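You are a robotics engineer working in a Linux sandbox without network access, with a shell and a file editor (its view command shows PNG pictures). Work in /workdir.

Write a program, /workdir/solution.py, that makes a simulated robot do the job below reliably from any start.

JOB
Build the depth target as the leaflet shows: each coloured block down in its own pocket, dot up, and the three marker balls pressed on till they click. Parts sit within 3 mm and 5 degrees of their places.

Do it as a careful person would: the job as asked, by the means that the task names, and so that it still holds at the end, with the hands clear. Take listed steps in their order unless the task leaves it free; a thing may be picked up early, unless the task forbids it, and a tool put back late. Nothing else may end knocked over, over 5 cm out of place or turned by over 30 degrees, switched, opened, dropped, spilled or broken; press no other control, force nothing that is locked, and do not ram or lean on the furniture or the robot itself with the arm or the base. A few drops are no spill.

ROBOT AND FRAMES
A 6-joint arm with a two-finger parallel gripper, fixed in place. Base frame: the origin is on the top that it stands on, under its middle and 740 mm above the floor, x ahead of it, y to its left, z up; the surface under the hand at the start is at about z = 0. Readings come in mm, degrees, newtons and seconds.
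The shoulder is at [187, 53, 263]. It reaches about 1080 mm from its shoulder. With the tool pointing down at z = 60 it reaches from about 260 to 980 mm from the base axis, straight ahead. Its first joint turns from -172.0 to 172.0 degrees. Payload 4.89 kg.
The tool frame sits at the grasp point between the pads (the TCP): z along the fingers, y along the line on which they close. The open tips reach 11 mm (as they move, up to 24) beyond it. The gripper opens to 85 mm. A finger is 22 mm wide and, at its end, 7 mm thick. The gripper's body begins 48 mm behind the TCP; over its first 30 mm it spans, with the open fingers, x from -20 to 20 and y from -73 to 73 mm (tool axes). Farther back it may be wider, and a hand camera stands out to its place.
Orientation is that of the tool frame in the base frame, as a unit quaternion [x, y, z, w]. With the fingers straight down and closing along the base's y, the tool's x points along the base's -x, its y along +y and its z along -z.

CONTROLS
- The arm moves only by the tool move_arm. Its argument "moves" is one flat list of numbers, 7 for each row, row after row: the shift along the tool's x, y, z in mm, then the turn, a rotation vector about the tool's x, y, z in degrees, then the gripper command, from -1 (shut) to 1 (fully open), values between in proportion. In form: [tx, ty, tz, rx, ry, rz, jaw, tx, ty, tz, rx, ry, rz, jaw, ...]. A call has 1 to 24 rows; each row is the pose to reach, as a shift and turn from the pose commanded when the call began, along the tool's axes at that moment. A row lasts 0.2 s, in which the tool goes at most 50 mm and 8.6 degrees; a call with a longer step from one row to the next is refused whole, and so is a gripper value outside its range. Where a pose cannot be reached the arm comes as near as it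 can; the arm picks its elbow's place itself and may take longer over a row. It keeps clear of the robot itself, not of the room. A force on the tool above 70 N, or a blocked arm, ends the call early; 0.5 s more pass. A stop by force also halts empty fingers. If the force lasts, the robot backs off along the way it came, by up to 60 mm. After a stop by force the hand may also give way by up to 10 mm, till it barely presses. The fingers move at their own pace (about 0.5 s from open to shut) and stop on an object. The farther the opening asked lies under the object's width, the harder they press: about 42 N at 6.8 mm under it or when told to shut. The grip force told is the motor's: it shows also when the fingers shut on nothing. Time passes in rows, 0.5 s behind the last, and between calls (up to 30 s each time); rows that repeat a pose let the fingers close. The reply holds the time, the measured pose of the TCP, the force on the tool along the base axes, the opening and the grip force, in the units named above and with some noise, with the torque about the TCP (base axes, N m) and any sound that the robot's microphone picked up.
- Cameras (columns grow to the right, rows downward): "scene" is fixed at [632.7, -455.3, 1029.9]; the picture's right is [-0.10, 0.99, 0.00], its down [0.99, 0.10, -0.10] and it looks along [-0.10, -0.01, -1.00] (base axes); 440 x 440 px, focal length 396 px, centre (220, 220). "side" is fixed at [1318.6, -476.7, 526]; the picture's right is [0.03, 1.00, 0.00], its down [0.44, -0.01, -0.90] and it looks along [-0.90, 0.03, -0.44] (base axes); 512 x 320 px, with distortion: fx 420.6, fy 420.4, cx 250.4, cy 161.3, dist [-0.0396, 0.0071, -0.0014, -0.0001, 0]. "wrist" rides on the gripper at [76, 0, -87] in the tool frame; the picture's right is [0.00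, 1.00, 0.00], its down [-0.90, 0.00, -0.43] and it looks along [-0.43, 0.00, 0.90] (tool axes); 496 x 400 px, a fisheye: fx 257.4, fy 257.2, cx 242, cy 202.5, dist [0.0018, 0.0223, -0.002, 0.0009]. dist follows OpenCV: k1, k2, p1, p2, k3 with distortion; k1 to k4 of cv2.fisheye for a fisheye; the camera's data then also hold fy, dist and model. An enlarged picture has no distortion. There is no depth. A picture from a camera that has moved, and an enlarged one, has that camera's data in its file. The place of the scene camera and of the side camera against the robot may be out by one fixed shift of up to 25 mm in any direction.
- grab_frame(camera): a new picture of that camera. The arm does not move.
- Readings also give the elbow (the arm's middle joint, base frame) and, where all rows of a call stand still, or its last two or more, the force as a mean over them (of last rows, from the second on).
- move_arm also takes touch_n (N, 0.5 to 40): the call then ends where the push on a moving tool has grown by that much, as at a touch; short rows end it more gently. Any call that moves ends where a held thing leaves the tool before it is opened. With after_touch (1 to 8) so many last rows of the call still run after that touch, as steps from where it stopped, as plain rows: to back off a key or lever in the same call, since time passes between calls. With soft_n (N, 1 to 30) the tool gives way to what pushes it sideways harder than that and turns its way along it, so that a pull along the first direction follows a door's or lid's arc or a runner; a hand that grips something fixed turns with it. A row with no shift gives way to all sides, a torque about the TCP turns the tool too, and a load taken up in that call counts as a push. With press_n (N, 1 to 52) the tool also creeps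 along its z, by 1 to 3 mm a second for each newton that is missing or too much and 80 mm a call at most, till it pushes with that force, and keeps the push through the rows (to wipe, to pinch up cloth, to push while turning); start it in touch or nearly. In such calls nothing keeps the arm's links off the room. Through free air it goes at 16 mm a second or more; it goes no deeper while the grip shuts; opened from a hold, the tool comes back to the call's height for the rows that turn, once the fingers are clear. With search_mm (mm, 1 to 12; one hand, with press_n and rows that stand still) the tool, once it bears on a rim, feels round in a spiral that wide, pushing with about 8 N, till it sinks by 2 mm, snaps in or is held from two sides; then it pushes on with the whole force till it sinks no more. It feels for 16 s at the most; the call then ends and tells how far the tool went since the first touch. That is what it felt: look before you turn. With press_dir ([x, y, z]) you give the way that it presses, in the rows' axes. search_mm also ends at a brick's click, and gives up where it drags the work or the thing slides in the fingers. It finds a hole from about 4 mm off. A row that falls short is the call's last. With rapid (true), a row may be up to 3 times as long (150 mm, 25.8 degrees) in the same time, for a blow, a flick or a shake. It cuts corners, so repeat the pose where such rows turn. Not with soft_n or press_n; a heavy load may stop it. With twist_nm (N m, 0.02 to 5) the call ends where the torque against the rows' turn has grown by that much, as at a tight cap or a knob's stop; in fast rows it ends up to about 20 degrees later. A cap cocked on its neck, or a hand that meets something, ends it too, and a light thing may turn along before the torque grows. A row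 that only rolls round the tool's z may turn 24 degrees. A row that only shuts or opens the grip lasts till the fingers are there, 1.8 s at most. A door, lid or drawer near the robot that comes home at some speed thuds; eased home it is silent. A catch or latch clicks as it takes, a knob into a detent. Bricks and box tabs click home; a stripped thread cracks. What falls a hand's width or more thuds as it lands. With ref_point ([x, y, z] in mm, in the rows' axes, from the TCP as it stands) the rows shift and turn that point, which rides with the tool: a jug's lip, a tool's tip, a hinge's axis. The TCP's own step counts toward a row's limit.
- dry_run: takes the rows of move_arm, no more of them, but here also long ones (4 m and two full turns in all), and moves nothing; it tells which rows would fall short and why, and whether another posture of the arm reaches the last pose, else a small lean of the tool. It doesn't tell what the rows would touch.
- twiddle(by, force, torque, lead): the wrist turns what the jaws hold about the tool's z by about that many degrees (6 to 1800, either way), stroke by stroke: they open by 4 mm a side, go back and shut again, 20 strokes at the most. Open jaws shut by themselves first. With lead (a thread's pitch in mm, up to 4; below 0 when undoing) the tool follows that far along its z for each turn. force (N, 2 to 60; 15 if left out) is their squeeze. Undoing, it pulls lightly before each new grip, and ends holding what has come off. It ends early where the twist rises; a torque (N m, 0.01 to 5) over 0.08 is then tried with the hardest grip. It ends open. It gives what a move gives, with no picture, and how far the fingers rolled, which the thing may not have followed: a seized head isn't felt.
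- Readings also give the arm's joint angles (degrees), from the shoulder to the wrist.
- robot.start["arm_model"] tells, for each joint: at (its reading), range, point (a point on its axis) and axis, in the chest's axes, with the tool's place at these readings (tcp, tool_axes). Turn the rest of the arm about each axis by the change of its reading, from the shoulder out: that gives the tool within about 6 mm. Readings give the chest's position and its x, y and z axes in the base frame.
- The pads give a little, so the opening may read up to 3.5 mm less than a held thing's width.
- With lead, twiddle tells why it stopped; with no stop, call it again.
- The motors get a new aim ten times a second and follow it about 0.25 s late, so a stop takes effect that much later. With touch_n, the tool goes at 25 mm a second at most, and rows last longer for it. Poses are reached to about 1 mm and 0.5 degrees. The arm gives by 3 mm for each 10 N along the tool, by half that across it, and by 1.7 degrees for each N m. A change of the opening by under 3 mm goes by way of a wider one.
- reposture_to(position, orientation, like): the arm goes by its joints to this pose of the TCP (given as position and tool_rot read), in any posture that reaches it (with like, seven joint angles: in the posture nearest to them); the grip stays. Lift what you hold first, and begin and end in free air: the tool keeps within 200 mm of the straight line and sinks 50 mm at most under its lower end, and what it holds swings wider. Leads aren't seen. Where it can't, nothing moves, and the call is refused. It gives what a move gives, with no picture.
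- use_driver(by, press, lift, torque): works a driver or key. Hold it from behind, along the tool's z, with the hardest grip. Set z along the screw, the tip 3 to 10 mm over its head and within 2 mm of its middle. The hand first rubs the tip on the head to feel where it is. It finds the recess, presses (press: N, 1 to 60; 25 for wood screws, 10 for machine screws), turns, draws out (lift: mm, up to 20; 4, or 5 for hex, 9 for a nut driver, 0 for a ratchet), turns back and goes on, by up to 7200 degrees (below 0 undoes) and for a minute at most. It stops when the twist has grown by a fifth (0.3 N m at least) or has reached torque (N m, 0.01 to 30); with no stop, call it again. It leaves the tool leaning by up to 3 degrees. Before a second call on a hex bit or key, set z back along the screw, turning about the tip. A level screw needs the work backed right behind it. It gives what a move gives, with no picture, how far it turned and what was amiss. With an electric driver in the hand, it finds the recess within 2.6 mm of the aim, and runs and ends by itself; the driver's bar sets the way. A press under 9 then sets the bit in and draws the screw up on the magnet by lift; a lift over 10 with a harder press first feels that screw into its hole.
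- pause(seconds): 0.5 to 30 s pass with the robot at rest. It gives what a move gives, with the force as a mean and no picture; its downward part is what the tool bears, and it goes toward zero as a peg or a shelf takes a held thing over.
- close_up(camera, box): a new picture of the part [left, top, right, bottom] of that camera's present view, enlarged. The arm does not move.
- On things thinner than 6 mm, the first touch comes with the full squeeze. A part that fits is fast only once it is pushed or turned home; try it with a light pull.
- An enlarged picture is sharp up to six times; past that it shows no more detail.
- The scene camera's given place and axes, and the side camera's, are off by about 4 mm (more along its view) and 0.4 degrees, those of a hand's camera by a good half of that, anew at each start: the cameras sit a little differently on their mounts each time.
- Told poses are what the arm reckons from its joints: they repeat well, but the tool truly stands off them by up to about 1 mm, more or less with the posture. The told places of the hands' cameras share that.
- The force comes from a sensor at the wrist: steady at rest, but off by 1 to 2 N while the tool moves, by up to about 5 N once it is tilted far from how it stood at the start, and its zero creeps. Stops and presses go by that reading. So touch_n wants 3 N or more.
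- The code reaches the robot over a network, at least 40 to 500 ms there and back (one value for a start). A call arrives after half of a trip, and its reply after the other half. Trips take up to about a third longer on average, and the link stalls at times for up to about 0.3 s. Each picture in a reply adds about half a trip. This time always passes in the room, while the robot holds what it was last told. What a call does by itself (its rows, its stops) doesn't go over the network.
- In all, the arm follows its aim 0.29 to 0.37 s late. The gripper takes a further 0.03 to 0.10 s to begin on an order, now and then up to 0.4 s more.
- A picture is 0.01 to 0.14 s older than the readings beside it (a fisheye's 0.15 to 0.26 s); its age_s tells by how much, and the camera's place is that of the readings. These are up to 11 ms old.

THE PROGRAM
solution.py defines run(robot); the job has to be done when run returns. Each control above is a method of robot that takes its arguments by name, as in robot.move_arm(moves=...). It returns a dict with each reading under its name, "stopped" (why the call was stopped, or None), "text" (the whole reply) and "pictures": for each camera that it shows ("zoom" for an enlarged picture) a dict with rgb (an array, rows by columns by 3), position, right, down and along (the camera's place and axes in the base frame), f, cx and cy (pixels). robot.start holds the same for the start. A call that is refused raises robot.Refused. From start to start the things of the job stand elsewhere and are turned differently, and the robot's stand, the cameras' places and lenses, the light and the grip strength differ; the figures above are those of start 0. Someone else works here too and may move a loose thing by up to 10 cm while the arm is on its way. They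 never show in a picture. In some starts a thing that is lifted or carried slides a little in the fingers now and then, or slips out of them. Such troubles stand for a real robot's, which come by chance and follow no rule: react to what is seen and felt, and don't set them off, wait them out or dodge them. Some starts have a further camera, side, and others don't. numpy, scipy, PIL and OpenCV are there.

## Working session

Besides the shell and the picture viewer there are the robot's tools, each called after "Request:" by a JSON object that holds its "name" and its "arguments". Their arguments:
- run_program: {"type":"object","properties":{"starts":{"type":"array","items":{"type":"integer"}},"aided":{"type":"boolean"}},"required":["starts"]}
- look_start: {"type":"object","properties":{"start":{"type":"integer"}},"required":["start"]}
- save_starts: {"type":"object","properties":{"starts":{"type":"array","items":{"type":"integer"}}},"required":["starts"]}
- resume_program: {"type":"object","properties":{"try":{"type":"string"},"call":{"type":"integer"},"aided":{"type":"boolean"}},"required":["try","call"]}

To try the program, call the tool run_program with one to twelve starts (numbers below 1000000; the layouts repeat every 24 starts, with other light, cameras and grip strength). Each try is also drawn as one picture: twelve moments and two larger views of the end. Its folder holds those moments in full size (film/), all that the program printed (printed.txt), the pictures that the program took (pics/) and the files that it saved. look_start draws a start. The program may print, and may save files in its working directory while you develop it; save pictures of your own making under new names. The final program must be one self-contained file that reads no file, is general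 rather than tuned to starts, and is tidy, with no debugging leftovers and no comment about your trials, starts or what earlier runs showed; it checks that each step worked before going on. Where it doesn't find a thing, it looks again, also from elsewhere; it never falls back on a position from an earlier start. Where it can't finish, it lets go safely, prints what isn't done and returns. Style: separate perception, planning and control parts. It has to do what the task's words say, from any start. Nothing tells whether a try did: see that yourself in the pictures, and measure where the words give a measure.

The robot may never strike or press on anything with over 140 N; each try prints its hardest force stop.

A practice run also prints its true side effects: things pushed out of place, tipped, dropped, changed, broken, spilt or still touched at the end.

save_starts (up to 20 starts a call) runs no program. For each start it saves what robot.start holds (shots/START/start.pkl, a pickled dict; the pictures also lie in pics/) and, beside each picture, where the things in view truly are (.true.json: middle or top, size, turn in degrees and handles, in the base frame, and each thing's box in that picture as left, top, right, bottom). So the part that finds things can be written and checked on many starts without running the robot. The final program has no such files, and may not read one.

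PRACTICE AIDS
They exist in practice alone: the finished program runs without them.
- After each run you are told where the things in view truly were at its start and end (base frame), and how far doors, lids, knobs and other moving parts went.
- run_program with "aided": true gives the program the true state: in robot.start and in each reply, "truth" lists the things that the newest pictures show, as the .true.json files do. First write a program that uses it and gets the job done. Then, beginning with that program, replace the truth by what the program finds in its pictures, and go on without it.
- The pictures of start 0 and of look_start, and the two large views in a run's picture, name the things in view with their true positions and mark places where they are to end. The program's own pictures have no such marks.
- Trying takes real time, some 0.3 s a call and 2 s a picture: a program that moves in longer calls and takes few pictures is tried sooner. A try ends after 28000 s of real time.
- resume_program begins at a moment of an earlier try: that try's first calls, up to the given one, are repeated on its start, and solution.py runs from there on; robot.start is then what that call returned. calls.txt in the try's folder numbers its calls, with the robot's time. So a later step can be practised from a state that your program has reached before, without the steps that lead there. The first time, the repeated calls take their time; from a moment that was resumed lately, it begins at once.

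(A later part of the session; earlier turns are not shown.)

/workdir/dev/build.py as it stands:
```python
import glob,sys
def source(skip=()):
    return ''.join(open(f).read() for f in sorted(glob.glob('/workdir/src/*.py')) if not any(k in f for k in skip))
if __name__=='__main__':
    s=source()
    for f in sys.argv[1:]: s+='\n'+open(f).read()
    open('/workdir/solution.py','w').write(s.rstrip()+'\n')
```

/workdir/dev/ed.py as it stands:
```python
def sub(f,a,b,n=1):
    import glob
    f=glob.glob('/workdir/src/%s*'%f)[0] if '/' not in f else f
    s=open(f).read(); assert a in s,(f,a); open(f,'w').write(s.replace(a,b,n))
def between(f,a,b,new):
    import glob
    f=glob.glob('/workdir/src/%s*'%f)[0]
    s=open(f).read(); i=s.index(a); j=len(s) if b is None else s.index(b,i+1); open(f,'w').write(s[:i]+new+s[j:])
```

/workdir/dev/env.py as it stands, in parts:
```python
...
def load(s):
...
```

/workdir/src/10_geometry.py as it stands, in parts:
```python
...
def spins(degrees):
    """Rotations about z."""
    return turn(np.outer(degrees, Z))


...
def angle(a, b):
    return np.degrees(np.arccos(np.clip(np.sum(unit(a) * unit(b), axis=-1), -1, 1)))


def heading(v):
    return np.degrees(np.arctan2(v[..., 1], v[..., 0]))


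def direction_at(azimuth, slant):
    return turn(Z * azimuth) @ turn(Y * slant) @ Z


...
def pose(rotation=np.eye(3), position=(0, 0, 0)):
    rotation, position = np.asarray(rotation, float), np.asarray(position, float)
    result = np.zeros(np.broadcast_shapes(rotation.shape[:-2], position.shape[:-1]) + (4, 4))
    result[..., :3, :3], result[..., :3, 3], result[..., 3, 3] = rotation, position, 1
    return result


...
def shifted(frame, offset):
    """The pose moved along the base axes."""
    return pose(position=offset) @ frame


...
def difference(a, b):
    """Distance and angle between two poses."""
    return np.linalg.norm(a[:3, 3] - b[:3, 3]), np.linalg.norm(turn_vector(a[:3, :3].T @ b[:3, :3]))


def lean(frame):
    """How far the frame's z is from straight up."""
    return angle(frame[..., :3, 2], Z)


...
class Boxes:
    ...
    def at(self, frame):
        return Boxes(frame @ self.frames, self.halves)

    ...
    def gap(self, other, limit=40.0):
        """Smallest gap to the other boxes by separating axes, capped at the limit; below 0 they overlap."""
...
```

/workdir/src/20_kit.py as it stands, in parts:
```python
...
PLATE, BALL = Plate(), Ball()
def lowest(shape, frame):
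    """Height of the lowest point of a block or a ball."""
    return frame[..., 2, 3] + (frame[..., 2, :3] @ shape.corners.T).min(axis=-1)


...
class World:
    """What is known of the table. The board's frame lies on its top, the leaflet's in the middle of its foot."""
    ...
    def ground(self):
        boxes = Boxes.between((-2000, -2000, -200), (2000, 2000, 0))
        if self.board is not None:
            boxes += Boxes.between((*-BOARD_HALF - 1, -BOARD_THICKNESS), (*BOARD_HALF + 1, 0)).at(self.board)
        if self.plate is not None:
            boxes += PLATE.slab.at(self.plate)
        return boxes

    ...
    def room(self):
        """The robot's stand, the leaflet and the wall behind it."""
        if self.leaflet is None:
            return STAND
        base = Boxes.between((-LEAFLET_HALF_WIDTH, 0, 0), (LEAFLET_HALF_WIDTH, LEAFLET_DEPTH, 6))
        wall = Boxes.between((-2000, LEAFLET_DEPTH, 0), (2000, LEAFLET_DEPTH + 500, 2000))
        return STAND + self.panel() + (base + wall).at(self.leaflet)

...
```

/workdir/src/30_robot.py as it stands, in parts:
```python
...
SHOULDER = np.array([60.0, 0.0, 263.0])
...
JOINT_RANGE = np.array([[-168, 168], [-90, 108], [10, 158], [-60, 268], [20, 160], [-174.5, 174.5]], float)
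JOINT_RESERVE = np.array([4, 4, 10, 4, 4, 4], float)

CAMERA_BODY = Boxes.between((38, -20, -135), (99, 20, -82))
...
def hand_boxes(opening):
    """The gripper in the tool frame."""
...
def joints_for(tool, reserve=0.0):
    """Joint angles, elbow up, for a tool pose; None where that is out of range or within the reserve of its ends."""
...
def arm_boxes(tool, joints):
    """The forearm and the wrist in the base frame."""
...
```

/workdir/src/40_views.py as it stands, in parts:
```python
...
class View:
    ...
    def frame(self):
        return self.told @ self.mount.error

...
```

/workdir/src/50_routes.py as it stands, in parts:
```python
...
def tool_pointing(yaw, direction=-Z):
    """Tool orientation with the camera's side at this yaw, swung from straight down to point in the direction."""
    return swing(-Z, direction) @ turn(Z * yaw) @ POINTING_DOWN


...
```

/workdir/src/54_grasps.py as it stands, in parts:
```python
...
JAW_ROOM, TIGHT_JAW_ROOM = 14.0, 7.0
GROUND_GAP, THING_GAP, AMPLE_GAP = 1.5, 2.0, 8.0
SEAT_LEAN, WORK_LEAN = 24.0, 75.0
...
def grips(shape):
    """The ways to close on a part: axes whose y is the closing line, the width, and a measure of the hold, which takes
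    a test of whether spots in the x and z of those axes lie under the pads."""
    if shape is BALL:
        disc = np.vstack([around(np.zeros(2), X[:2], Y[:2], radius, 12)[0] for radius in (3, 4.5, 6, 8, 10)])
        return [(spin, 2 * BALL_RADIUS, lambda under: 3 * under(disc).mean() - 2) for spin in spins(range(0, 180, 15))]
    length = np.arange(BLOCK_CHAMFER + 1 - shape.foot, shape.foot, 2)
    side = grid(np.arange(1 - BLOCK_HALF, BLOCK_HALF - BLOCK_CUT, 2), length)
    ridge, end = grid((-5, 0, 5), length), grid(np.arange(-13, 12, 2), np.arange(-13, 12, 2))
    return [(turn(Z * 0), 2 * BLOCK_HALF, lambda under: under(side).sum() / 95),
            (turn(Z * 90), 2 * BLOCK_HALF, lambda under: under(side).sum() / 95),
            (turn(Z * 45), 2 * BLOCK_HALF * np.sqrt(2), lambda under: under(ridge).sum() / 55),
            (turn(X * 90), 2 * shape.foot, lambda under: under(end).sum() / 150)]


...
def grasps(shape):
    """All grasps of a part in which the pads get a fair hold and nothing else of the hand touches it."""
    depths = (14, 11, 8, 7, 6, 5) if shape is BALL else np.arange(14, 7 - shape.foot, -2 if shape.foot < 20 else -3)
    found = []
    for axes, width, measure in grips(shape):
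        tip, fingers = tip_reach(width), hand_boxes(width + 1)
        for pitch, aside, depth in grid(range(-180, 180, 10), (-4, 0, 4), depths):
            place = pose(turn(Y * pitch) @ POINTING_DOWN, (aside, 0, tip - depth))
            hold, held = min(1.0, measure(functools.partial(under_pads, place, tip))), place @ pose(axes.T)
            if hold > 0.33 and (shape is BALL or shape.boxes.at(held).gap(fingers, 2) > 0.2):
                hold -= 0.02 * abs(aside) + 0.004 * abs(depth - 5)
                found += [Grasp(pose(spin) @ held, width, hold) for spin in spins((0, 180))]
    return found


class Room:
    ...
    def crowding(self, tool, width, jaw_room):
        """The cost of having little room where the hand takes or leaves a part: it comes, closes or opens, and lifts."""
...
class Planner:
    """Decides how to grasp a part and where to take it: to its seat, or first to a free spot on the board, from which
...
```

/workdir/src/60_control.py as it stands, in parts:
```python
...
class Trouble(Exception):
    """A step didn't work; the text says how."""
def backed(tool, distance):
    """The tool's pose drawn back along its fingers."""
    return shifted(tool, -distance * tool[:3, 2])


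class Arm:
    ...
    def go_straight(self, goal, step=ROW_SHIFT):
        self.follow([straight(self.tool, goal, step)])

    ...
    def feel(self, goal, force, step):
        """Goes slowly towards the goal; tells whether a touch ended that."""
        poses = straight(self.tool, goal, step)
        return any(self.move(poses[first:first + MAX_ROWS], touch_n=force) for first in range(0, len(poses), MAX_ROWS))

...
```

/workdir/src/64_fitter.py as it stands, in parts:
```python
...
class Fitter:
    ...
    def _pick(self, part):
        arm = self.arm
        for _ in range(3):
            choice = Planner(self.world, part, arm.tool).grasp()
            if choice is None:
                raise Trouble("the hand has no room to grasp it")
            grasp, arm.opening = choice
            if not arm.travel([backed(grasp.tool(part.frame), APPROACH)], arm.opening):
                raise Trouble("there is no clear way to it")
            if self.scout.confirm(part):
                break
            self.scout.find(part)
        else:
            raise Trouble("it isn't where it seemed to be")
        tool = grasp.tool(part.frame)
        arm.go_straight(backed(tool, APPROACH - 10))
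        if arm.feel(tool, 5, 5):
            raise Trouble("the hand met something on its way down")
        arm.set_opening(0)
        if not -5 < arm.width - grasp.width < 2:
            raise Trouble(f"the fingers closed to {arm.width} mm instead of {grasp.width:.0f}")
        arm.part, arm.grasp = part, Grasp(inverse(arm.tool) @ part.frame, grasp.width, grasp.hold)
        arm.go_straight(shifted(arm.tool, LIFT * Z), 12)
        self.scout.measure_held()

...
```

```bash
cd /workdir && cat > dev/t_why.py <<'E'
def why(W,p,tool=None):
    P=Planner(W,p,pose(tool_pointing(180),(500,-200,300)) if tool is None else tool); out={}
    for g in grasps(p.shape):
        tool=g.tool(p.frame)
        if angle(tool[:3,2],-Z)>75: continue
        j=joints_for(tool,JOINT_RESERVE); w='ok'
        if j is None: w='ik' if joints_for(tool) is None else 'reserve'
        elif min(hand_boxes(o).at(tool).gap(W.ground()) for o in (g.width,g.width+7))<GROUND_GAP: w='ground'
        elif hand_boxes(g.width+7).at(tool).gap(P.room.things)<2: w='things'
        elif (CAMERA_BODY.at(tool)+arm_boxes(tool,j)).gap(P.room.things+W.ground())<10: w='bulk'
        elif P.room.crowding(tool,g.width,7)==np.inf: w='approach'
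        out.setdefault(w,[]).append(g)
    print({k:(len(v),'lean %.0f-%.0f'%(min(l:=[angle(g.tool(p.frame)[:3,2],-Z) for g in v]),max(l))) for k,v in out.items()}); return out
E
python - <<'E'
exec(open('dev/env.py').read()); exec(open('dev/t_why.py').read())
A=pickle.load(open('dev/worlds.pkl','rb'))
for s in (0,17):
    W=World(*A[s][:3])
    for p,f in zip(W.parts,A[s][3]): p.frame=f
    for p in W.parts[:8]: p.frame=W.plate@p.seat
    for p in W.parts[8:]:
        if lean(p.frame)<20: continue
        o=why(W,p); print(p.frame[:3,2],heading(p.frame[:3,2]),heading(p.frame[:3,3]-SHOULDER),np.linalg.norm((p.frame[:3,3]-SHOULDER)[:2]))
        for l in range(0,70,10):
            d=direction_at(heading(p.frame[:3,3]-SHOULDER),180-l); print(l,[y for y in range(0,360,30) if joints_for(pose(tool_pointing(y,d),p.frame[:3,3]-d*17),JOINT_RESERVE) is not None])
        for g in o.get('ground',[])[::12]:
            t=g.tool(p.frame); print('%.0f %.2f'%(g.slant,g.hold),g.held[:3,3],[round(hand_boxes(w).at(t).gap(W.ground()),1) for w in (19,26)],round(hand_boxes(19).at(t).lowest(),1))
E
```

```text
{'reserve': (215, 'lean 16-71'), 'ground': (990, 'lean 26-74'), 'ik': (3187, 'lean 4-75')}
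[ 0.77 -0.63  0.1 ] -39.1012291462878 -46.26045405749346 989.2056433324226
0 []
10 []
20 [0, 30, 60, 90, 120, 150, 180, 210, 240, 270, 330]
30 [0, 30, 60, 90, 120, 150, 180, 210, 240, 270, 330]
40 [0, 30, 60, 90, 120, 150, 180, 210, 240, 270, 330]
50 [0, 30, 60, 90, 120, 150, 180, 210, 240, 270, 330]
60 [0, 30, 60, 90, 120, 150, 180, 210, 240, 270, 330]
150 0.68 [ 4.   -0.   10.37] [np.float64(-4.7), np.float64(-4.7)] -2.7
150 0.70 [-4.    0.   13.37] [np.float64(-10.8), np.float64(-10.7)] -8.8
140 0.41 [ 4.   -0.   17.37] [np.float64(-0.3), np.float64(-0.1)] -0.3
140 0.65 [ 0.    0.   18.37] [np.float64(-3.0), np.float64(-2.8)] -3.0
140 0.32 [-4.    0.   18.37] [np.float64(-6.3), np.float64(-6.3)] -6.3
130 0.96 [ 0.    0.   10.37] [np.float64(-8.2), np.float64(-8.0)] -8.2
130 0.63 [-4.    0.   10.37] [np.float64(-11.1), np.float64(-10.8)] -11.1
120 0.70 [ 4.   -0.   13.37] [np.float64(-3.6), np.float64(-3.3)] -3.6
120 0.98 [ 0.    0.   13.37] [np.float64(-5.9), np.float64(-5.6)] -5.9
120 0.70 [-4.    0.   13.37] [np.float64(-8.2), np.float64(-8.0)] -8.2
110 0.65 [ 4.   -0.   13.37] [np.float64(-3.5), np.float64(-3.2)] -3.5
110 0.89 [ 0.    0.   16.37] [np.float64(-2.5), np.float64(-2.2)] -2.5
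110 0.56 [-4.    0.   16.37] [np.float64(-4.2), np.float64(-3.9)] -4.2
150 0.84 [ 0.    0.   16.37] [np.float64(-11.5), np.float64(-12.2)] -7.8
140 0.56 [ 4.   -0.   16.37] [np.float64(-4.9), np.float64(-5.6)] -4.9
140 0.41 [-4.    0.   17.37] [np.float64(-10.7), np.float64(-11.4)] -10.7
130 0.50 [ 0.    0.   19.37] [np.float64(-5.9), np.float64(-6.6)] -5.9
120 0.51 [-4.    0.   17.37] [np.float64(-4.4), np.float64(-5.0)] -4.4
120 0.79 [ 0.    0.   17.37] [np.float64(-6.6), np.float64(-7.3)] -6.6
120 0.51 [ 4.    0.   17.37] [np.float64(-8.9), np.float64(-9.5)] -8.9
110 0.41 [-4.    0.   17.37] [np.float64(-4.0), np.float64(-4.6)] -4.0
110 0.65 [ 0.    0.   18.37] [np.float64(-4.8), np.float64(-5.4)] -4.8
110 0.32 [ 4.    0.   18.37] [np.float64(-6.5), np.float64(-7.1)] -6.5
150 0.96 [ 0.    0.   10.37] [np.float64(-23.0), np.float64(-23.0)] -13.0
150 0.68 [ 4.    0.   10.37] [np.float64(-26.2), np.float64(-26.2)] -16.2
140 0.63 [ 4.   -0.   10.37] [np.float64(-13.2), np.float64(-14.9)] -10.8
140 0.65 [-4.    0.   13.37] [np.float64(-17.5), np.float64(-19.3)] -15.1
130 0.74 [ 0.    0.   17.37] [np.float64(-10.1), np.float64(-11.6)] -10.1
120 0.42 [ 4.   -0.   18.37] [np.float64(-6.8), np.float64(-8.3)] -6.8
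120 0.42 [-4.    0.   18.37] [np.float64(-10.9), np.float64(-12.4)] -10.9
110 0.63 [ 4.    0.   10.37] [np.float64(-15.7), np.float64(-17.2)] -15.7
150 0.70 [-4.    0.   13.37] [np.float64(-31.0), np.float64(-30.6)] -22.4
150 0.84 [ 0.    0.   16.37] [np.float64(-29.1), np.float64(-28.8)] -24.2
150 0.56 [ 4.    0.   16.37] [np.float64(-27.5), np.float64(-27.5)] -26.8
140 0.56 [-4.    0.   16.37] [np.float64(-20.6), np.float64(-20.9)] -11.5
140 0.74 [ 0.    0.   17.37] [np.float64(-22.7), np.float64(-22.9)] -13.5
140 0.41 [ 4.    0.   17.37] [np.float64(-25.1), np.float64(-25.3)] -15.9
130 0.74 [ 0.    0.   17.37] [np.float64(-17.9), np.float64(-20.5)] -12.3
120 0.42 [ 4.   -0.   18.37] [np.float64(-11.4), np.float64(-13.9)] -9.4
120 0.42 [-4.    0.   18.37] [np.float64(-14.9), np.float64(-17.4)] -12.9
130 0.56 [-4.    0.   16.37] [np.float64(-28.4), np.float64(-28.3)] -28.4
130 0.65 [ 0.    0.   18.37] [np.float64(-27.6), np.float64(-27.2)] -26.1
110 0.65 [-4.    0.   13.37] [np.float64(-14.8), np.float64(-17.1)] -14.8
110 0.74 [ 0.    0.   17.37] [np.float64(-11.0), np.float64(-13.3)] -11.0
120 0.56 [-4.    0.   16.37] [np.float64(-16.0), np.float64(-18.5)] -14.0
120 0.79 [ 0.    0.   17.37] [np.float64(-13.7), np.float64(-16.2)] -11.7
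120 0.51 [ 4.    0.   17.37] [np.float64(-11.9), np.float64(-14.5)] -10.0
130 0.41 [-4.    0.   17.37] [np.float64(-20.1), np.float64(-21.1)] -14.4
130 0.65 [ 0.    0.   18.37] [np.float64(-17.5), np.float64(-20.0)] -11.8
130 0.32 [ 4.    0.   18.37] [np.float64(-15.4), np.float64(-17.9)] -9.7
140 0.96 [ 0.    0.   10.37] [np.float64(-25.3), np.float64(-25.5)] -16.2
140 0.63 [ 4.    0.   10.37] [np.float64(-22.9), np.float64(-23.1)] -13.7
150 0.70 [-4.    0.   13.37] [np.float64(-27.6), np.float64(-27.6)] -27.6
150 0.98 [ 0.    0.   13.37] [np.float64(-28.3), np.float64(-28.0)] -25.0
150 0.70 [ 4.    0.   13.37] [np.float64(-31.0), np.float64(-30.6)] -22.4
110 0.65 [-4.    0.   13.37] [np.float64(-13.3), np.float64(-14.8)] -13.3
110 0.89 [ 0.    0.   16.37] [np.float64(-9.5), np.float64(-11.0)] -9.5
110 0.56 [ 4.    0.   16.37] [np.float64(-7.9), np.float64(-9.4)] -7.9
120 0.51 [-4.    0.   17.37] [np.float64(-11.6), np.float64(-13.1)] -11.6
120 0.70 [ 0.    0.   18.37] [np.float64(-8.9), np.float64(-10.4)] -8.9
120 0.42 [ 4.    0.   18.37] [np.float64(-6.8), np.float64(-8.3)] -6.8
130 0.37 [-4.    0.   18.37] [np.float64(-12.0), np.float64(-13.6)] -12.0
130 0.50 [ 0.    0.   19.37] [np.float64(-8.9), np.float64(-10.5)] -8.9
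140 0.63 [-4.    0.   10.37] [np.float64(-19.0), np.float64(-20.7)] -16.6
140 0.98 [ 0.    0.   13.37] [np.float64(-14.6), np.float64(-16.4)] -12.2
140 0.65 [ 4.    0.   13.37] [np.float64(-11.7), np.float64(-13.5)] -9.3
150 0.56 [-4.    0.   16.37] [np.float64(-22.0), np.float64(-22.5)] -13.7
150 0.84 [ 0.    0.   16.37] [np.float64(-18.8), np.float64(-20.6)] -10.5
150 0.56 [ 4.    0.   16.37] [np.float64(-15.6), np.float64(-17.4)] -7.3
110 0.56 [-4.    0.   16.37] [np.float64(-8.2), np.float64(-8.8)] -8.2
110 0.74 [ 0.    0.   17.37] [np.float64(-5.6), np.float64(-6.3)] -5.6
110 0.41 [ 4.    0.   17.37] [np.float64(-4.0), np.float64(-4.6)] -4.0
120 0.42 [-4.    0.   18.37] [np.float64(-8.1), np.float64(-8.7)] -8.1
120 0.50 [ 0.    0.   19.37] [np.float64(-5.1), np.float64(-5.7)] -5.1
120 0.27 [ 4.    0.   19.37] [np.float64(-2.8), np.float64(-3.4)] -2.8
130 0.96 [ 0.    0.   10.37] [np.float64(-12.0), np.float64(-12.7)] -12.0
130 0.63 [ 4.    0.   10.37] [np.float64(-9.2), np.float64(-9.9)] -9.2
140 0.65 [-4.    0.   13.37] [np.float64(-12.9), np.float64(-13.6)] -12.9
140 0.89 [ 0.    0.   16.37] [np.float64(-8.1), np.float64(-8.8)] -8.1
140 0.56 [ 4.    0.   16.37] [np.float64(-4.9), np.float64(-5.6)] -4.9
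150 0.51 [-4.    0.   17.37] [np.float64(-14.6), np.float64(-15.3)] -10.9
150 0.79 [ 0.    0.   17.37] [np.float64(-11.1), np.float64(-11.8)] -7.4
150 0.51 [ 4.    0.   17.37] [np.float64(-7.6), np.float64(-8.3)] -3.9
{'ik': (3120, 'lean 3-75'), 'ground': (1006, 'lean 23-74'), 'reserve': (132, 'lean 20-74')}
[ 0.79 -0.61  0.05] -37.83729597186817 -31.08361368459124 986.2619057041322
0 []
10 []
20 [0, 30, 60, 90, 120, 150, 180, 210, 240, 270, 300]
30 [0, 30, 60, 90, 120, 150, 180, 210, 240, 270, 300]
40 [0, 30, 60, 90, 120, 150, 180, 210, 240, 270, 300]
50 [0, 30, 60, 90, 120, 150, 180, 210, 240, 270, 300]
60 [0, 30, 60, 90, 120, 150, 180, 210, 240, 270, 300]
160 0.63 [ 4.   -0.   10.37] [np.float64(-8.2), np.float64(-8.2)] -1.4
160 0.65 [-4.    0.   13.37] [np.float64(-15.0), np.float64(-15.0)] -8.1
150 0.79 [ 0.    0.   17.37] [np.float64(-4.0), np.float64(-4.2)] -3.5
140 0.41 [ 4.   -0.   17.37] [np.float64(-0.4), np.float64(-0.2)] -0.4
140 0.32 [-4.    0.   18.37] [np.float64(-6.1), np.float64(-5.9)] -6.1
130 0.63 [-4.    0.   10.37] [np.float64(-11.0), np.float64(-10.8)] -11.0
120 0.98 [ 0.    0.   13.37] [np.float64(-5.8), np.float64(-5.5)] -5.8
110 0.65 [ 4.   -0.   13.37] [np.float64(-3.4), np.float64(-3.1)] -3.4
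110 0.56 [-4.    0.   16.37] [np.float64(-3.8), np.float64(-3.4)] -3.8
160 0.32 [ 4.   -0.   18.37] [np.float64(-11.6), np.float64(-12.4)] -3.1
160 0.50 [ 0.    0.   19.37] [np.float64(-15.0), np.float64(-15.8)] -6.5
150 0.68 [ 4.   -0.   10.37] [np.float64(-9.0), np.float64(-9.6)] -7.1
150 0.98 [ 0.    0.   13.37] [np.float64(-11.1), np.float64(-11.8)] -9.3
150 0.70 [-4.    0.   13.37] [np.float64(-14.5), np.float64(-15.2)] -12.7
140 0.41 [ 4.   -0.   17.37] [np.float64(-4.4), np.float64(-5.1)] -4.4
140 0.32 [-4.    0.   18.37] [np.float64(-10.0), np.float64(-10.7)] -10.0
130 0.63 [-4.    0.   10.37] [np.float64(-14.7), np.float64(-15.4)] -14.7
120 0.98 [ 0.    0.   13.37] [np.float64(-9.7), np.float64(-10.3)] -9.7
110 0.65 [ 4.   -0.   13.37] [np.float64(-7.4), np.float64(-8.0)] -7.4
110 0.56 [-4.    0.   16.37] [np.float64(-7.7), np.float64(-8.3)] -7.7
150 0.42 [ 4.   -0.   18.37] [np.float64(-13.2), np.float64(-15.0)] -6.8
150 0.50 [ 0.    0.   19.37] [np.float64(-15.9), np.float64(-17.7)] -9.5
150 0.27 [-4.    0.   19.37] [np.float64(-19.0), np.float64(-20.8)] -12.6
140 0.96 [ 0.    0.   10.37] [np.float64(-14.6), np.float64(-16.4)] -13.9
140 0.63 [-4.    0.   10.37] [np.float64(-17.4), np.float64(-19.1)] -16.7
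130 0.65 [ 4.   -0.   13.37] [np.float64(-10.2), np.float64(-11.7)] -10.2
130 0.89 [ 0.    0.   16.37] [np.float64(-10.6), np.float64(-12.2)] -10.6
130 0.56 [-4.    0.   16.37] [np.float64(-13.0), np.float64(-14.5)] -13.0
120 0.98 [ 0.    0.   13.37] [np.float64(-12.2), np.float64(-13.8)] -12.2
110 0.65 [ 4.   -0.   13.37] [np.float64(-10.2), np.float64(-11.7)] -10.2
110 0.56 [-4.    0.   16.37] [np.float64(-10.6), np.float64(-12.0)] -10.6
150 0.42 [ 4.   -0.   18.37] [np.float64(-26.5), np.float64(-26.2)] -17.2
150 0.50 [ 0.    0.   19.37] [np.float64(-28.7), np.float64(-28.4)] -19.4
150 0.27 [-4.    0.   19.37] [np.float64(-31.3), np.float64(-31.0)] -21.9
140 0.96 [ 0.    0.   10.37] [np.float64(-22.3), np.float64(-22.6)] -15.5
140 0.63 [-4.    0.   10.37] [np.float64(-24.6), np.float64(-24.8)] -17.8
130 0.65 [ 4.   -0.   13.37] [np.float64(-16.5), np.float64(-19.0)] -12.2
130 0.89 [ 0.    0.   16.37] [np.float64(-16.9), np.float64(-19.5)] -12.6
130 0.56 [-4.    0.   16.37] [np.float64(-18.9), np.float64(-21.4)] -14.6
120 0.51 [ 4.   -0.   17.37] [np.float64(-10.3), np.float64(-12.2)] -9.9
120 0.79 [ 0.    0.   17.37] [np.float64(-12.3), np.float64(-14.8)] -11.5
120 0.51 [-4.    0.   17.37] [np.float64(-13.9), np.float64(-16.4)] -13.1
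110 0.89 [ 0.    0.   16.37] [np.float64(-11.4), np.float64(-13.7)] -11.4
140 0.65 [ 4.   -0.   13.37] [np.float64(-29.5), np.float64(-29.5)] -29.5
140 0.89 [ 0.    0.   16.37] [np.float64(-30.3), np.float64(-30.3)] -30.3
140 0.56 [-4.    0.   16.37] [np.float64(-31.9), np.float64(-31.9)] -31.9
130 0.41 [ 4.   -0.   17.37] [np.float64(-31.1), np.float64(-30.8)] -21.9
130 0.65 [ 0.    0.   18.37] [np.float64(-30.2), np.float64(-29.8)] -23.0
130 0.37 [-4.    0.   18.37] [np.float64(-28.8), np.float64(-28.3)] -24.4
120 0.27 [ 4.   -0.   19.37] [np.float64(-24.5), np.float64(-24.1)] -15.4
120 0.55 [ 0.    0.   19.37] [np.float64(-25.7), np.float64(-25.3)] -16.6
120 0.27 [-4.    0.   19.37] [np.float64(-26.9), np.float64(-26.5)] -17.8
130 0.63 [ 4.   -0.   10.37] [np.float64(-19.7), np.float64(-20.1)] -17.6
130 0.98 [ 0.    0.   13.37] [np.float64(-18.4), np.float64(-21.0)] -14.2
130 0.65 [-4.    0.   13.37] [np.float64(-16.5), np.float64(-19.0)] -12.2
140 0.56 [ 4.   -0.   16.37] [np.float64(-22.1), np.float64(-22.3)] -15.3
140 0.74 [ 0.    0.   17.37] [np.float64(-19.3), np.float64(-19.6)] -12.6
140 0.41 [-4.    0.   17.37] [np.float64(-18.5), np.float64(-20.3)] -10.3
150 0.42 [ 4.   -0.   18.37] [np.float64(-31.0), np.float64(-30.6)] -22.2
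150 0.70 [ 0.    0.   18.37] [np.float64(-29.0), np.float64(-28.7)] -19.7
150 0.42 [-4.    0.   18.37] [np.float64(-26.5), np.float64(-26.2)] -17.2
120 0.42 [ 4.   -0.   18.37] [np.float64(-10.5), np.float64(-12.0)] -10.5
120 0.50 [ 0.    0.   19.37] [np.float64(-7.9), np.float64(-9.4)] -7.9
120 0.27 [-4.    0.   19.37] [np.float64(-6.0), np.float64(-7.5)] -6.0
130 0.96 [ 0.    0.   10.37] [np.float64(-14.4), np.float64(-16.0)] -14.4
130 0.63 [-4.    0.   10.37] [np.float64(-12.0), np.float64(-13.6)] -12.0
140 0.65 [ 4.   -0.   13.37] [np.float64(-15.9), np.float64(-17.6)] -15.2
140 0.89 [ 0.    0.   16.37] [np.float64(-11.5), np.float64(-13.3)] -10.8
140 0.56 [-4.    0.   16.37] [np.float64(-8.8), np.float64(-10.5)] -8.1
150 0.51 [ 4.   -0.   17.37] [np.float64(-19.8), np.float64(-21.6)] -13.4
150 0.79 [ 0.    0.   17.37] [np.float64(-16.7), np.float64(-18.5)] -10.3
150 0.51 [-4.    0.   17.37] [np.float64(-13.6), np.float64(-15.4)] -7.2
110 0.89 [ 0.    0.   16.37] [np.float64(-6.2), np.float64(-6.8)] -6.2
120 0.51 [-4.    0.   17.37] [np.float64(-8.5), np.float64(-9.1)] -8.5
120 0.42 [ 4.    0.   18.37] [np.float64(-3.5), np.float64(-4.1)] -3.5
130 0.50 [ 0.    0.   19.37] [np.float64(-5.7), np.float64(-6.4)] -5.7
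140 0.41 [-4.    0.   17.37] [np.float64(-10.6), np.float64(-11.3)] -10.6
140 0.65 [ 0.    0.   18.37] [np.float64(-6.9), np.float64(-7.6)] -6.9
140 0.37 [ 4.    0.   18.37] [np.float64(-3.8), np.float64(-4.6)] -3.8
150 0.27 [-4.    0.   19.37] [np.float64(-11.9), np.float64(-12.6)] -10.1
150 0.55 [ 0.    0.   19.37] [np.float64(-8.5), np.float64(-9.1)] -6.6
150 0.27 [ 4.    0.   19.37] [np.float64(-5.0), np.float64(-5.7)] -3.2
160 0.96 [ 0.    0.   10.37] [np.float64(-17.5), np.float64(-18.3)] -9.1
160 0.63 [ 4.    0.   10.37] [np.float64(-13.8), np.float64(-14.6)] -5.4
```

```bash
cd /workdir && python - <<'E'
exec(open('/workdir/dev/ed.py').read())
sub('54','3 * under(disc).mean() - 2) for spin in spins(range(0, 180, 15))]','2 * under(disc).mean() - 1) for spin in spins(range(0, 180, 20))]')
sub('54','''    depths = (14, 11, 8, 7, 6, 5) if shape is BALL else np.arange(14, 7 - shape.foot, -2 if shape.foot < 20 else -3)
''','''    depths = (17, 14, 11, 8, 7, 6, 5) if shape is BALL else np.arange(14, 7 - shape.foot, -2 if shape.foot < 20 else -3)
    asides = (-6, -3, 0, 3, 6) if shape is BALL else (-4, 0, 4)
''')
sub('54','(-4, 0, 4), depths)','asides, depths)')
sub('54','0.004 * abs(depth - 5)','0.004 * abs(depth - (14 if shape is BALL else 8))')
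sub('54','GROUND_GAP, THING_GAP, AMPLE_GAP = 1.5,','GROUND_GAP, THING_GAP, AMPLE_GAP = 1.2,')
sub('30','JOINT_RESERVE = np.array([4, 4, 10, 4, 4, 4], float)','JOINT_RESERVE = np.array([4, 4, 8, 4, 4, 4], float)')
sub('64','''        if arm.feel(tool, 5, 5):
            raise Trouble("the hand met something on its way down")
''','''        if arm.feel(backed(tool, 8), 5, 5) or arm.feel(tool, 4, 2):
            if difference(arm.tool, tool)[0] > 2.5:
                raise Trouble("the hand met something on its way down")
            arm.go_straight(shifted(arm.tool, 1.0 * Z))
''')
E
python dev/t_plan.py 0 17 4 19 | cut -c1-420; python dev/build.py dev/trace.py
```

```text
[6420, 6780, 6204, 6596, 7034, 8286, 7624, 5992, 22680, 22680, 22680] 4.6s
0:
  ball f lean 84: [w19+14 slant 110 toollean 26 hold 0.24 crowd 0.1/0.1 -> lean84 3.8s] [w19+14 slant 30 toollean 54 hold 0.24 crowd 0.2/0.0 -> lean0 1.0s] [w19+14 slant 0 toollean 0 hold 1.00 crowd 0.0/0.0 -> seat 0.1s]
17:
  purple lean 24: [w32+14 slant 30 toollean 14 hold 0.79 crowd 0.0/0.0 -> lean0 1.7s] [w32+14 slant 0 toollean 0 hold 0.41 crowd 0.0/0.0 -> seat 0.7s]
  ball f lean 87: [w19+14 slant 110 toollean 23 hold 0.24 crowd 0.0/0.1 -> lean84 4.4s] [w19+14 slant 40 toollean 44 hold 0.24 crowd 0.3/0.0 -> lean0 1.2s] [w19+14 slant 0 toollean 0 hold 1.00 crowd 0.0/0.0 -> seat 0.1s]
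4:
  ball f lean 84: [w19+14 slant 90 toollean 6 hold 0.63 crowd 0.0/0.0 -> lean84 3.7s] [w19+14 slant 50 toollean 34 hold 0.24 crowd 0.2/0.3 -> lean0 1.0s] [w19+14 slant 0 toollean 0 hold 1.00 crowd 0.0/0.0 -> seat 0.1s]
19:
  ball f lean 82: [w19+14 slant 70 toollean 12 hold 0.50 crowd 0.6/0.1 -> lean0 1.6s] [w19+14 slant 0 toollean 0 hold 1.00 crowd 0.0/0.0 -> seat 0.1s]
```

Request:
{"name": "run_program", "arguments": {"starts": [0,2,4,6,13,14,17,19]}}

```text
start 0: the program ran to its end; ended at 655 s after 336 calls; force stops 0; side effects: none; picture: runs/011_start0/film.png
truly, at the start (base frame, mm): target plate middle [416.0, -570.0, 45.0], turned -53.0 degrees; white block middle [749.0, -631.0, 43.0], turned -107.0 degrees; red block middle [450.0, -365.0, 37.0], turned -155.0 degrees; blue block middle [258.0, -377.0, 40.0], turned -93.0 degrees; yellow block middle [482.0, -767.0, 34.0], turned 67.0 degrees; green block middle [364.0, -249.0, 28.0], turned 29.0 degrees; purple block middle [547.0, -369.0, 18.0], turned 113.0 degrees; orange block middle [626.0, -607.0, 31.0], turned 173.0 degrees; teal block middle [188.0, -543.0, 15.0], turned 42.0 degrees; marker ball middle [741.0, -712.0, 9.0], turned 52.0 degrees; marker ball middle [666.0, -661.0, 24.0], turned -102.0 degrees; marker ball middle [318.0, -668.0, 14.0], turned -169.0 degrees; target kit board middle [465.0, -532.0, 5.0], turned 137.0 degrees
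truly, at the end (base frame, mm): target plate middle [416.0, -570.0, 45.0], turned -53.0 degrees; white block middle [386.0, -480.0, 51.0], turned -53.0 degrees; red block middle [422.0, -528.0, 45.0], turned -143.0 degrees; blue block middle [458.0, -576.0, 48.0], turned 37.0 degrees; yellow block middle [494.0, -624.0, 42.0], turned 127.0 degrees; green block middle [338.0, -516.0, 36.0], turned 37.0 degrees; purple block middle [373.0, -564.0, 30.0], turned -53.0 degrees; orange block middle [410.0, -612.0, 39.0], turned 127.0 degrees; teal block middle [446.0, -660.0, 33.0], turned -143.0 degrees; marker ball middle [416.0, -432.0, 86.0], turned 94.0 degrees; marker ball middle [386.0, -668.0, 56.0], turned -115.0 degrees; marker ball middle [548.0, -608.0, 71.0], turned -150.0 degrees; leaflet middle [211.0, -750.0, 133.0], turned 136.0 degrees; target kit board middle [465.0, -532.0, 5.0], turned 137.0 degrees
All parts are fitted.

start 2: the program ran to its end; ended at 719 s after 362 calls; force stops 0; side effects: none; picture: runs/011_start2/film.png
truly, at the start (base frame, mm): target plate middle [520.0, -428.0, 45.0], turned 135.0 degrees; white block middle [849.0, -626.0, 15.0], turned -128.0 degrees; red block middle [511.0, -159.0, 37.0], turned -123.0 degrees; blue block middle [307.0, -228.0, 40.0], turned 172.0 degrees; yellow block middle [587.0, -737.0, 15.0], turned 121.0 degrees; green block middle [603.0, -266.0, 28.0], turned 37.0 degrees; purple block middle [655.0, -308.0, 22.0], turned 107.0 degrees; orange block middle [542.0, -646.0, 21.0], turned -126.0 degrees; teal block middle [332.0, -146.0, 15.0], turned 102.0 degrees; marker ball middle [756.0, -678.0, 14.0], turned -70.0 degrees; marker ball middle [781.0,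 -458.0, 24.0], turned -32.0 degrees; marker ball middle [570.0, -220.0, 24.0], turned 68.0 degrees; target kit board middle [548.0, -399.0, 5.0], turned 135.0 degrees
truly, at the end (base frame, mm): target plate middle [520.0, -427.0, 45.0], turned 135.0 degrees; white block middle [563.0, -512.0, 51.0], turned 135.0 degrees; red block middle [520.0, -470.0, 45.0], turned 45.0 degrees; blue block middle [478.0, -427.0, 48.0], turned -135.0 degrees; yellow block middle [435.0, -385.0, 42.0], turned -45.0 degrees; green block middle [604.0, -470.0, 36.0], turned -135.0 degrees; purple block middle [562.0, -427.0, 30.0], turned 135.0 degrees; orange block middle [520.0, -385.0, 39.0], turned -45.0 degrees; teal block middle [478.0, -343.0, 33.0], turned 45.0 degrees; marker ball middle [539.0, -564.0, 86.0], turned -18.0 degrees; marker ball middle [383.0, -408.0, 71.0], turned -57.0 degrees; marker ball middle [536.0, -326.0, 56.0], turned 58.0 degrees; target kit board middle [548.0, -399.0, 5.0], turned 135.0 degrees; leaflet middle [386.0, -712.0, 133.0], turned 134.0 degrees
All parts are fitted.

start 4: the program ran to its end; ended at 736 s after 353 calls; force stops 0; side effects: none; picture: runs/011_start4/film.png
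truly, at the start (base frame, mm): target plate middle [505.0, -356.0, 45.0], turned 135.0 degrees; white block middle [555.0, -561.0, 43.0], turned -136.0 degrees; red block middle [246.0, -184.0, 37.0], turned -42.0 degrees; blue block middle [294.0, -368.0, 30.0], turned -71.0 degrees; yellow block middle [725.0, -407.0, 34.0], turned 12.0 degrees; green block middle [375.0, -84.0, 28.0], turned -49.0 degrees; purple block middle [597.0, -148.0, 18.0], turned 104.0 degrees; orange block middle [824.0, -462.0, 31.0], turned -58.0 degrees; teal block middle [544.0, -81.0, 15.0], turned -126.0 degrees; marker ball middle [751.0, -569.0, 9.0], turned -156.0 degrees; marker ball middle [623.0, -286.0, 24.0], turned 121.0 degrees; marker ball middle [677.0, -251.0, 24.0], turned -60.0 degrees; leaflet middle [298.0, -624.0, 133.0], turned 135.0 degrees
truly, at the end (base frame, mm): target plate middle [505.0, -356.0, 45.0], turned 135.0 degrees; white block middle [548.0, -441.0, 51.0], turned 135.0 degrees; red block middle [505.0, -399.0, 45.0], turned 45.0 degrees; blue block middle [462.0, -356.0, 48.0], turned -135.0 degrees; yellow block middle [420.0, -314.0, 42.0], turned -45.0 degrees; green block middle [590.0, -399.0, 36.0], turned -135.0 degrees; purple block middle [547.0, -356.0, 30.0], turned 135.0 degrees; orange block middle [505.0, -314.0, 39.0], turned -45.0 degrees; teal block middle [462.0, -272.0, 33.0], turned 45.0 degrees; marker ball middle [524.0, -493.0, 86.0], turned 16.0 degrees; marker ball middle [521.0, -255.0, 56.0], turned 118.0 degrees; marker ball middle [368.0, -337.0, 71.0], turned -80.0 degrees; target kit board middle [533.0, -328.0, 5.0], turned 135.0 degrees; leaflet middle [298.0, -624.0, 133.0], turned 135.0 degrees
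The ball for the tall post: there is no place to set it down.
The ball for the tall post: there is no place to set it down.
All parts are fitted.

start 6: the program ran to its end; ended at 641 s after 329 calls; force stops 0; side effects: none; picture: runs/011_start6/film.png
truly, at the start (base frame, mm): target plate middle [379.0, -498.0, 45.0], turned 135.0 degrees; white block middle [452.0, -684.0, 43.0], turned -58.0 degrees; red block middle [171.0, -293.0, 37.0], turned -160.0 degrees; blue block middle [151.0, -427.0, 40.0], turned 53.0 degrees; yellow block middle [495.0, -634.0, 34.0], turned -109.0 degrees; green block middle [315.0, -326.0, 28.0], turned -167.0 degrees; purple block middle [599.0, -767.0, 12.0], turned 95.0 degrees; orange block middle [649.0, -601.0, 31.0], turned -85.0 degrees; teal block middle [396.0, -257.0, 25.0], turned -31.0 degrees; marker ball middle [558.0, -418.0, 24.0], turned 112.0 degrees; marker ball middle [236.0, -176.0, 14.0], turned -160.0 degrees; marker ball middle [481.0, -298.0, 9.0], turned -64.0 degrees
truly, at the end (base frame, mm): target plate middle [379.0, -498.0, 45.0], turned 135.0 degrees; white block middle [421.0, -584.0, 51.0], turned 135.0 degrees; red block middle [379.0, -541.0, 45.0], turned 45.0 degrees; blue block middle [336.0, -498.0, 48.0], turned -135.0 degrees; yellow block middle [294.0, -456.0, 42.0], turned -45.0 degrees; green block middle [464.0, -541.0, 36.0], turned -135.0 degrees; purple block middle [421.0, -499.0, 30.0], turned 135.0 degrees; orange block middle [379.0, -456.0, 39.0], turned -45.0 degrees; teal block middle [336.0, -413.0, 33.0], turned 45.0 degrees; marker ball middle [242.0, -479.0, 71.0], turned 86.0 degrees; marker ball middle [398.0, -635.0,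 86.0], turned -72.0 degrees; marker ball middle [395.0, -397.0, 56.0], turned -179.0 degrees; target kit board middle [407.0, -470.0, 5.0], turned 135.0 degrees; leaflet middle [221.0, -803.0, 133.0], turned 140.0 degrees
All parts are fitted.

start 13: the program ran to its end; ended at 614 s after 328 calls; force stops 0; side effects: none; picture: runs/011_start13/film.png
truly, at the start (base frame, mm): target plate middle [670.0, -135.0, 45.0], turned 180.0 degrees; white block middle [1027.0, -191.0, 33.0], turned 25.0 degrees; red block middle [471.0, -67.0, 37.0], turned -30.0 degrees; blue block middle [314.0, 4.0, 16.0], turned 89.0 degrees; yellow block middle [725.0, -288.0, 24.0], turned 27.0 degrees; green block middle [338.0, -116.0, 22.0], turned 62.0 degrees; purple block middle [590.0, 3.0, 22.0], turned 132.0 degrees; orange block middle [858.0, -101.0, 31.0], turned 129.0 degrees; teal block middle [481.0, 44.0, 25.0], turned 118.0 degrees; marker ball middle [963.0, -131.0, 24.0], turned -136.0 degrees; marker ball middle [865.0, 44.0, 24.0], turned 158.0 degrees; marker ball middle [485.0, -254.0, 24.0], turned -10.0 degrees; leaflet middle [756.0, -467.0, 133.0], turned 179.0 degrees
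truly, at the end (base frame, mm): target plate middle [670.0, -135.0, 45.0], turned 180.0 degrees; white block middle [760.0, -165.0, 51.0], turned 180.0 degrees; red block middle [700.0, -165.0, 45.0], turned 90.0 degrees; blue block middle [640.0, -165.0, 48.0], turned -90.0 degrees; yellow block middle [580.0, -165.0, 42.0], turned 0.0 degrees; green block middle [760.0, -105.0, 36.0], turned -89.0 degrees; purple block middle [700.0, -105.0, 30.0], turned 180.0 degrees; orange block middle [640.0, -105.0, 39.0], turned 0.0 degrees; teal block middle [580.0, -105.0, 33.0], turned 90.0 degrees; marker ball middle [780.0, -218.0, 86.0], turned -149.0 degrees; marker ball middle [610.0, -52.0, 56.0], turned 153.0 degrees; marker ball middle [560.0, -218.0, 71.0], turned -12.0 degrees; target kit board middle [670.0, -95.0, 5.0], turned -180.0 degrees; leaflet middle [756.0, -467.0, 133.0], turned 179.0 degrees
All parts are fitted.

start 14: the program ran to its end; ended at 731 s after 341 calls; force stops 0; side effects: none; picture: runs/011_start14/film.png
truly, at the start (base frame, mm): target plate middle [705.0, -179.0, 45.0], turned -83.0 degrees; white block middle [969.0, -262.0, 43.0], turned 72.0 degrees; red block middle [542.0, -61.0, 37.0], turned 22.0 degrees; blue block middle [628.0, 90.0, 16.0], turned 97.0 degrees; yellow block middle [1029.0, -139.0, 28.0], turned 42.0 degrees; green block middle [335.0, -2.0, 18.0], turned 18.0 degrees; purple block middle [872.0, -224.0, 22.0], turned 119.0 degrees; orange block middle [940.0, -173.0, 31.0], turned 133.0 degrees; teal block middle [546.0, -248.0, 25.0], turned 130.0 degrees; marker ball middle [866.0, 20.0, 24.0], turned -72.0 degrees; marker ball middle [466.0, 0.0, 24.0], turned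 -113.0 degrees; marker ball middle [917.0, -38.0, 24.0], turned -64.0 degrees; target kit board middle [694.0, -124.0, 5.0], turned -177.0 degrees
truly, at the end (base frame, mm): target plate middle [705.0, -179.0, 45.0], turned -83.0 degrees; white block middle [724.0, -87.0, 51.0], turned -83.0 degrees; red block middle [731.0, -146.0, 45.0], turned -173.0 degrees; blue block middle [739.0, -206.0, 48.0], turned 7.0 degrees; yellow block middle [746.0, -265.0, 42.0], turned 97.0 degrees; green block middle [664.0, -94.0, 36.0], turned 7.0 degrees; purple block middle [671.0, -154.0, 30.0], turned -83.0 degrees; orange block middle [679.0, -213.0, 39.0], turned 97.0 degrees; teal block middle [687.0, -272.0, 33.0], turned -173.0 degrees; marker ball middle [630.0, -249.0, 56.0], turned -96.0 degrees; marker ball middle [801.0, -278.0, 71.0], turned -131.0 degrees; marker ball middle [774.0, -60.0, 86.0], turned -61.0 degrees; target kit board middle [694.0, -124.0, 5.0], turned -177.0 degrees; leaflet middle [750.0, -465.0, 133.0], turned 177.0 degrees
The yellow block: it slipped out of the fingers.
The yellow block: the arm was stopped on its way: stopped in row 3: the held thing left the tool; the commanded pose is now the measured one.
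The blue block: it slipped out of the fingers.
All parts are fitted.

start 17: the program ran to its end; ended at 655 s after 358 calls; force stops 0; side effects: none; picture: runs/011_start17/film.png
truly, at the start (base frame, mm): target plate middle [488.0, -323.0, 44.0], turned 41.0 degrees; white block middle [836.0, -477.0, 43.0], turned -136.0 degrees; red block middle [368.0, -87.0, 27.0], turned -134.0 degrees; blue block middle [323.0, -139.0, 30.0], turned 103.0 degrees; yellow block middle [654.0, -200.0, 34.0], turned 107.0 degrees; green block middle [765.0, -218.0, 23.0], turned 78.0 degrees; purple block middle [636.0, -591.0, 17.0], turned 162.0 degrees; orange block middle [881.0, -403.0, 31.0], turned -127.0 degrees; teal block middle [389.0, -178.0, 25.0], turned -160.0 degrees; marker ball middle [902.0, -505.0, 9.0], turned 53.0 degrees; marker ball middle [774.0, -354.0, 24.0], turned 56.0 degrees; marker ball middle [317.0, -267.0, 14.0], turned -10.0 degrees; leaflet middle [378.0, -591.0, 133.0], turned 131.0 degrees
truly, at the end (base frame, mm): target plate middle [488.0, -323.0, 44.0], turned 41.0 degrees; white block middle [400.0, -360.0, 49.0], turned 41.0 degrees; red block middle [446.0, -320.0, 44.0], turned -49.0 degrees; blue block middle [491.0, -281.0, 47.0], turned 131.0 degrees; yellow block middle [537.0, -241.0, 42.0], turned -139.0 degrees; green block middle [440.0, -405.0, 34.0], turned 131.0 degrees; purple block middle [486.0, -366.0, 28.0], turned 41.0 degrees; orange block middle [531.0, -327.0, 38.0], turned -140.0 degrees; teal block middle [576.0, -287.0, 33.0], turned -49.0 degrees; marker ball middle [517.0, -189.0, 71.0], turned 34.0 degrees; marker ball middle [588.0, -347.0, 56.0], turned 37.0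 degrees; marker ball middle [350.0, -333.0, 84.0], turned -15.0 degrees; target kit board middle [619.0, -329.0, 5.0], turned 135.0 degrees; leaflet middle [378.0, -591.0, 133.0], turned 131.0 degrees
All parts are fitted.

start 19: the program ran to its end; ended at 633 s after 337 calls; force stops 0; side effects: none; picture: runs/011_start19/film.png
truly, at the start (base frame, mm): target plate middle [769.0, -134.0, 45.0], turned -180.0 degrees; white block middle [1060.0, 26.0, 43.0], turned 84.0 degrees; red block middle [505.0, -69.0, 37.0], turned 37.0 degrees; blue block middle [533.0, -159.0, 40.0], turned -25.0 degrees; yellow block middle [1045.0, -151.0, 34.0], turned 71.0 degrees; green block middle [495.0, 31.0, 28.0], turned -155.0 degrees; purple block middle [948.0, -143.0, 22.0], turned -40.0 degrees; orange block middle [891.0, -295.0, 21.0], turned -40.0 degrees; teal block middle [701.0, 46.0, 25.0], turned -33.0 degrees; marker ball middle [964.0, 28.0, 24.0], turned 1.0 degrees; marker ball middle [617.0, 63.0, 24.0], turned -90.0 degrees; marker ball middle [684.0, -328.0, 9.0], turned -177.0 degrees; leaflet middle [811.0, -464.0, 133.0], turned -180.0 degrees; target kit board middle [769.0, -94.0, 5.0], turned -180.0 degrees
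truly, at the end (base frame, mm): target plate middle [769.0, -134.0, 45.0], turned -180.0 degrees; white block middle [859.0, -164.0, 51.0], turned -180.0 degrees; red block middle [799.0, -164.0, 45.0], turned 90.0 degrees; blue block middle [738.0, -164.0, 48.0], turned -90.0 degrees; yellow block middle [679.0, -164.0, 42.0], turned 0.0 degrees; green block middle [859.0, -104.0, 36.0], turned -89.0 degrees; purple block middle [799.0, -104.0, 30.0], turned 180.0 degrees; orange block middle [739.0, -104.0, 39.0], turned 0.0 degrees; teal block middle [679.0, -104.0, 33.0], turned 90.0 degrees; marker ball middle [709.0, -51.0, 56.0], turned -4.0 degrees; marker ball middle [659.0, -217.0, 71.0], turned -104.0 degrees; marker ball middle [879.0, -217.0, 86.0], turned 40.0 degrees; target kit board middle [769.0, -94.0, 5.0], turned -180.0 degrees; leaflet middle [811.0, -464.0, 133.0], turned -180.0 degrees
All parts are fitted.
```

```bash
cd /workdir; cat > dev/summ.py <<'E'
import sys,re,glob,collections
for d in sorted(glob.glob('/workdir/runs/%s*'%sys.argv[1])):
    L=open(d+'/log.txt').read().split('\n'); part=''; out=[]; mins=collections.defaultdict(lambda:1); heights=[]; insp=0
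    for k,l in enumerate(L):
        s=l.strip()
        if l.startswith('fit ') and 'TROUBLE' not in l: part=' '.join(s.split()[1:][::3][:2])
        if l.startswith(('fit TROUBLE','recover TROUBLE','Traceback')): out.append('%d %s: %s'%(k,part,s[:70]))
        if s.startswith('inspect '): insp+=1
        if s.startswith('find ') or s.startswith('find_plate_again'): out.append('%d %s'%(k,s[:30]))
        if 'press_n' in s: out.append('%d %s search %s'%(k,part,re.findall(r'touch.: (\[.*?\])',s)))
        for h in re.findall(r"'heard': '(.*?)'",s):
            if h!='snap': out.append('%d %s heard %s'%(k,part,h))
        m=re.match(r'(fit_held|refit_plate|fit_shape|calibrate|find_plate) (\w*).*Fit\(([\d.]+)',s)
        if m: key=m[1][:6]+('B' if m[2]=='grey' else ''); mins[key]=min(mins[key],float(m[3]))
        if s.startswith('=>') and L[k-1].strip().startswith('fit_held') and re.match(r'=> -?[\d.]+$',s): heights.append(float(s[3:]))
    print(d.split('/')[-1],'insp',insp,' '.join('%s %.2f'%kv for kv in mins.items()),'h %.1f..%.1f'%(min(heights,default=0),max(heights,default=0)),'snaps',sum("'snap" in l for l in L))
    if out: print('    '+' | '.join(out))
E
python dev/summ.py 011; ls runs/011_start4; du -sh runs
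```

```text
011_start0 insp 14 find_p 0.57 calibr 0.94 fit_sh 0.89 fit_he 0.74 refit_ 0.84 fit_shB 0.73 fit_heB 0.69 h 0.5..9.3 snaps 3
    316 purple search ['[-0.6, 1.1, 0.3]'] | 563 ball short search ['[-0.4, 0.3, -5.6]']
011_start13 insp 13 find_p 0.73 calibr 0.97 fit_sh 0.89 fit_he 0.83 refit_ 0.88 fit_shB 0.82 fit_heB 0.90 h 0.2..10.3 snaps 3
    200 white search ['[-0.7, -0.1, -9.9]'] | 236 yellow search ['[-1.4, 0.0, 0.3]'] | 423 teal search ['[-1.4, -0.2, 0.2]']
011_start14 insp 14 find_p 0.86 calibr 0.97 fit_sh 0.13 fit_he 0.54 refit_ 0.84 fit_shB 0.82 fit_heB 0.89 h 0.2..8.9 snaps 3
    212 find yellow block | 242 yellow: fit TROUBLE it slipped out of the fingers | 246 yellow: recover TROUBLE the arm was stopped on its way: stopped in row 3: the  | 250 find yellow block | 313 blue heard thud | 315 blue: fit TROUBLE it slipped out of the fingers | 319 find blue block | 393 purple search ['[-1.3, -0.3, 0.3]']
011_start17 insp 16 find_p 0.79 calibr 0.98 fit_sh 0.16 fit_he 0.78 refit_ 0.87 fit_shB 0.78 fit_heB 0.83 h 0.3..9.3 snaps 3
    162 find red block | 265 yellow search ['[-0.4, 1.1, 0.1]'] | 573 ball middle search ['[-0.1, 0.2, -0.7]']
011_start19 insp 14 find_p 0.59 calibr 0.94 fit_sh 0.06 fit_he 0.76 refit_ 0.85 fit_shB 0.90 fit_heB 0.75 h -0.0..10.6 snaps 3
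    147 find red block | 217 white search ['[1.4, -1.3, -9.5]']
011_start2 insp 15 find_p 0.94 calibr 0.99 fit_sh 0.78 fit_he 0.74 refit_ 0.92 fit_shB 0.89 fit_heB 0.82 h -0.2..0.8 snaps 3
011_start4 insp 14 find_p 0.64 calibr 0.99 fit_sh 0.91 fit_he 0.79 refit_ 0.89 fit_shB 0.87 fit_heB 0.71 h 0.2..9.7 snaps 3
    171 red search ['[-0.5, -0.2, -9.6]'] | 271 blue search ['[-1.8, -0.2, 0.3]'] | 339 green search ['[-0.7, -1.0, 0.1]'] | 409 orange search ['[0.0, 0.5, -8.9]'] | 462 ball tall: fit TROUBLE there is no place to set it down | 470 ball tall: recover TROUBLE there is no place to set it down
011_start6 insp 13 find_p 0.78 calibr 0.98 fit_sh 0.88 fit_he 0.78 refit_ 0.83 fit_shB 0.88 fit_heB 0.74 h 0.1..8.9 snaps 3
    425 orange search ['[-0.3, 0.1, -8.8]']
calls.txt
film
film.png
log.txt
pics
pics.pkl
printed.txt
solution.py
1.3G	runs
```

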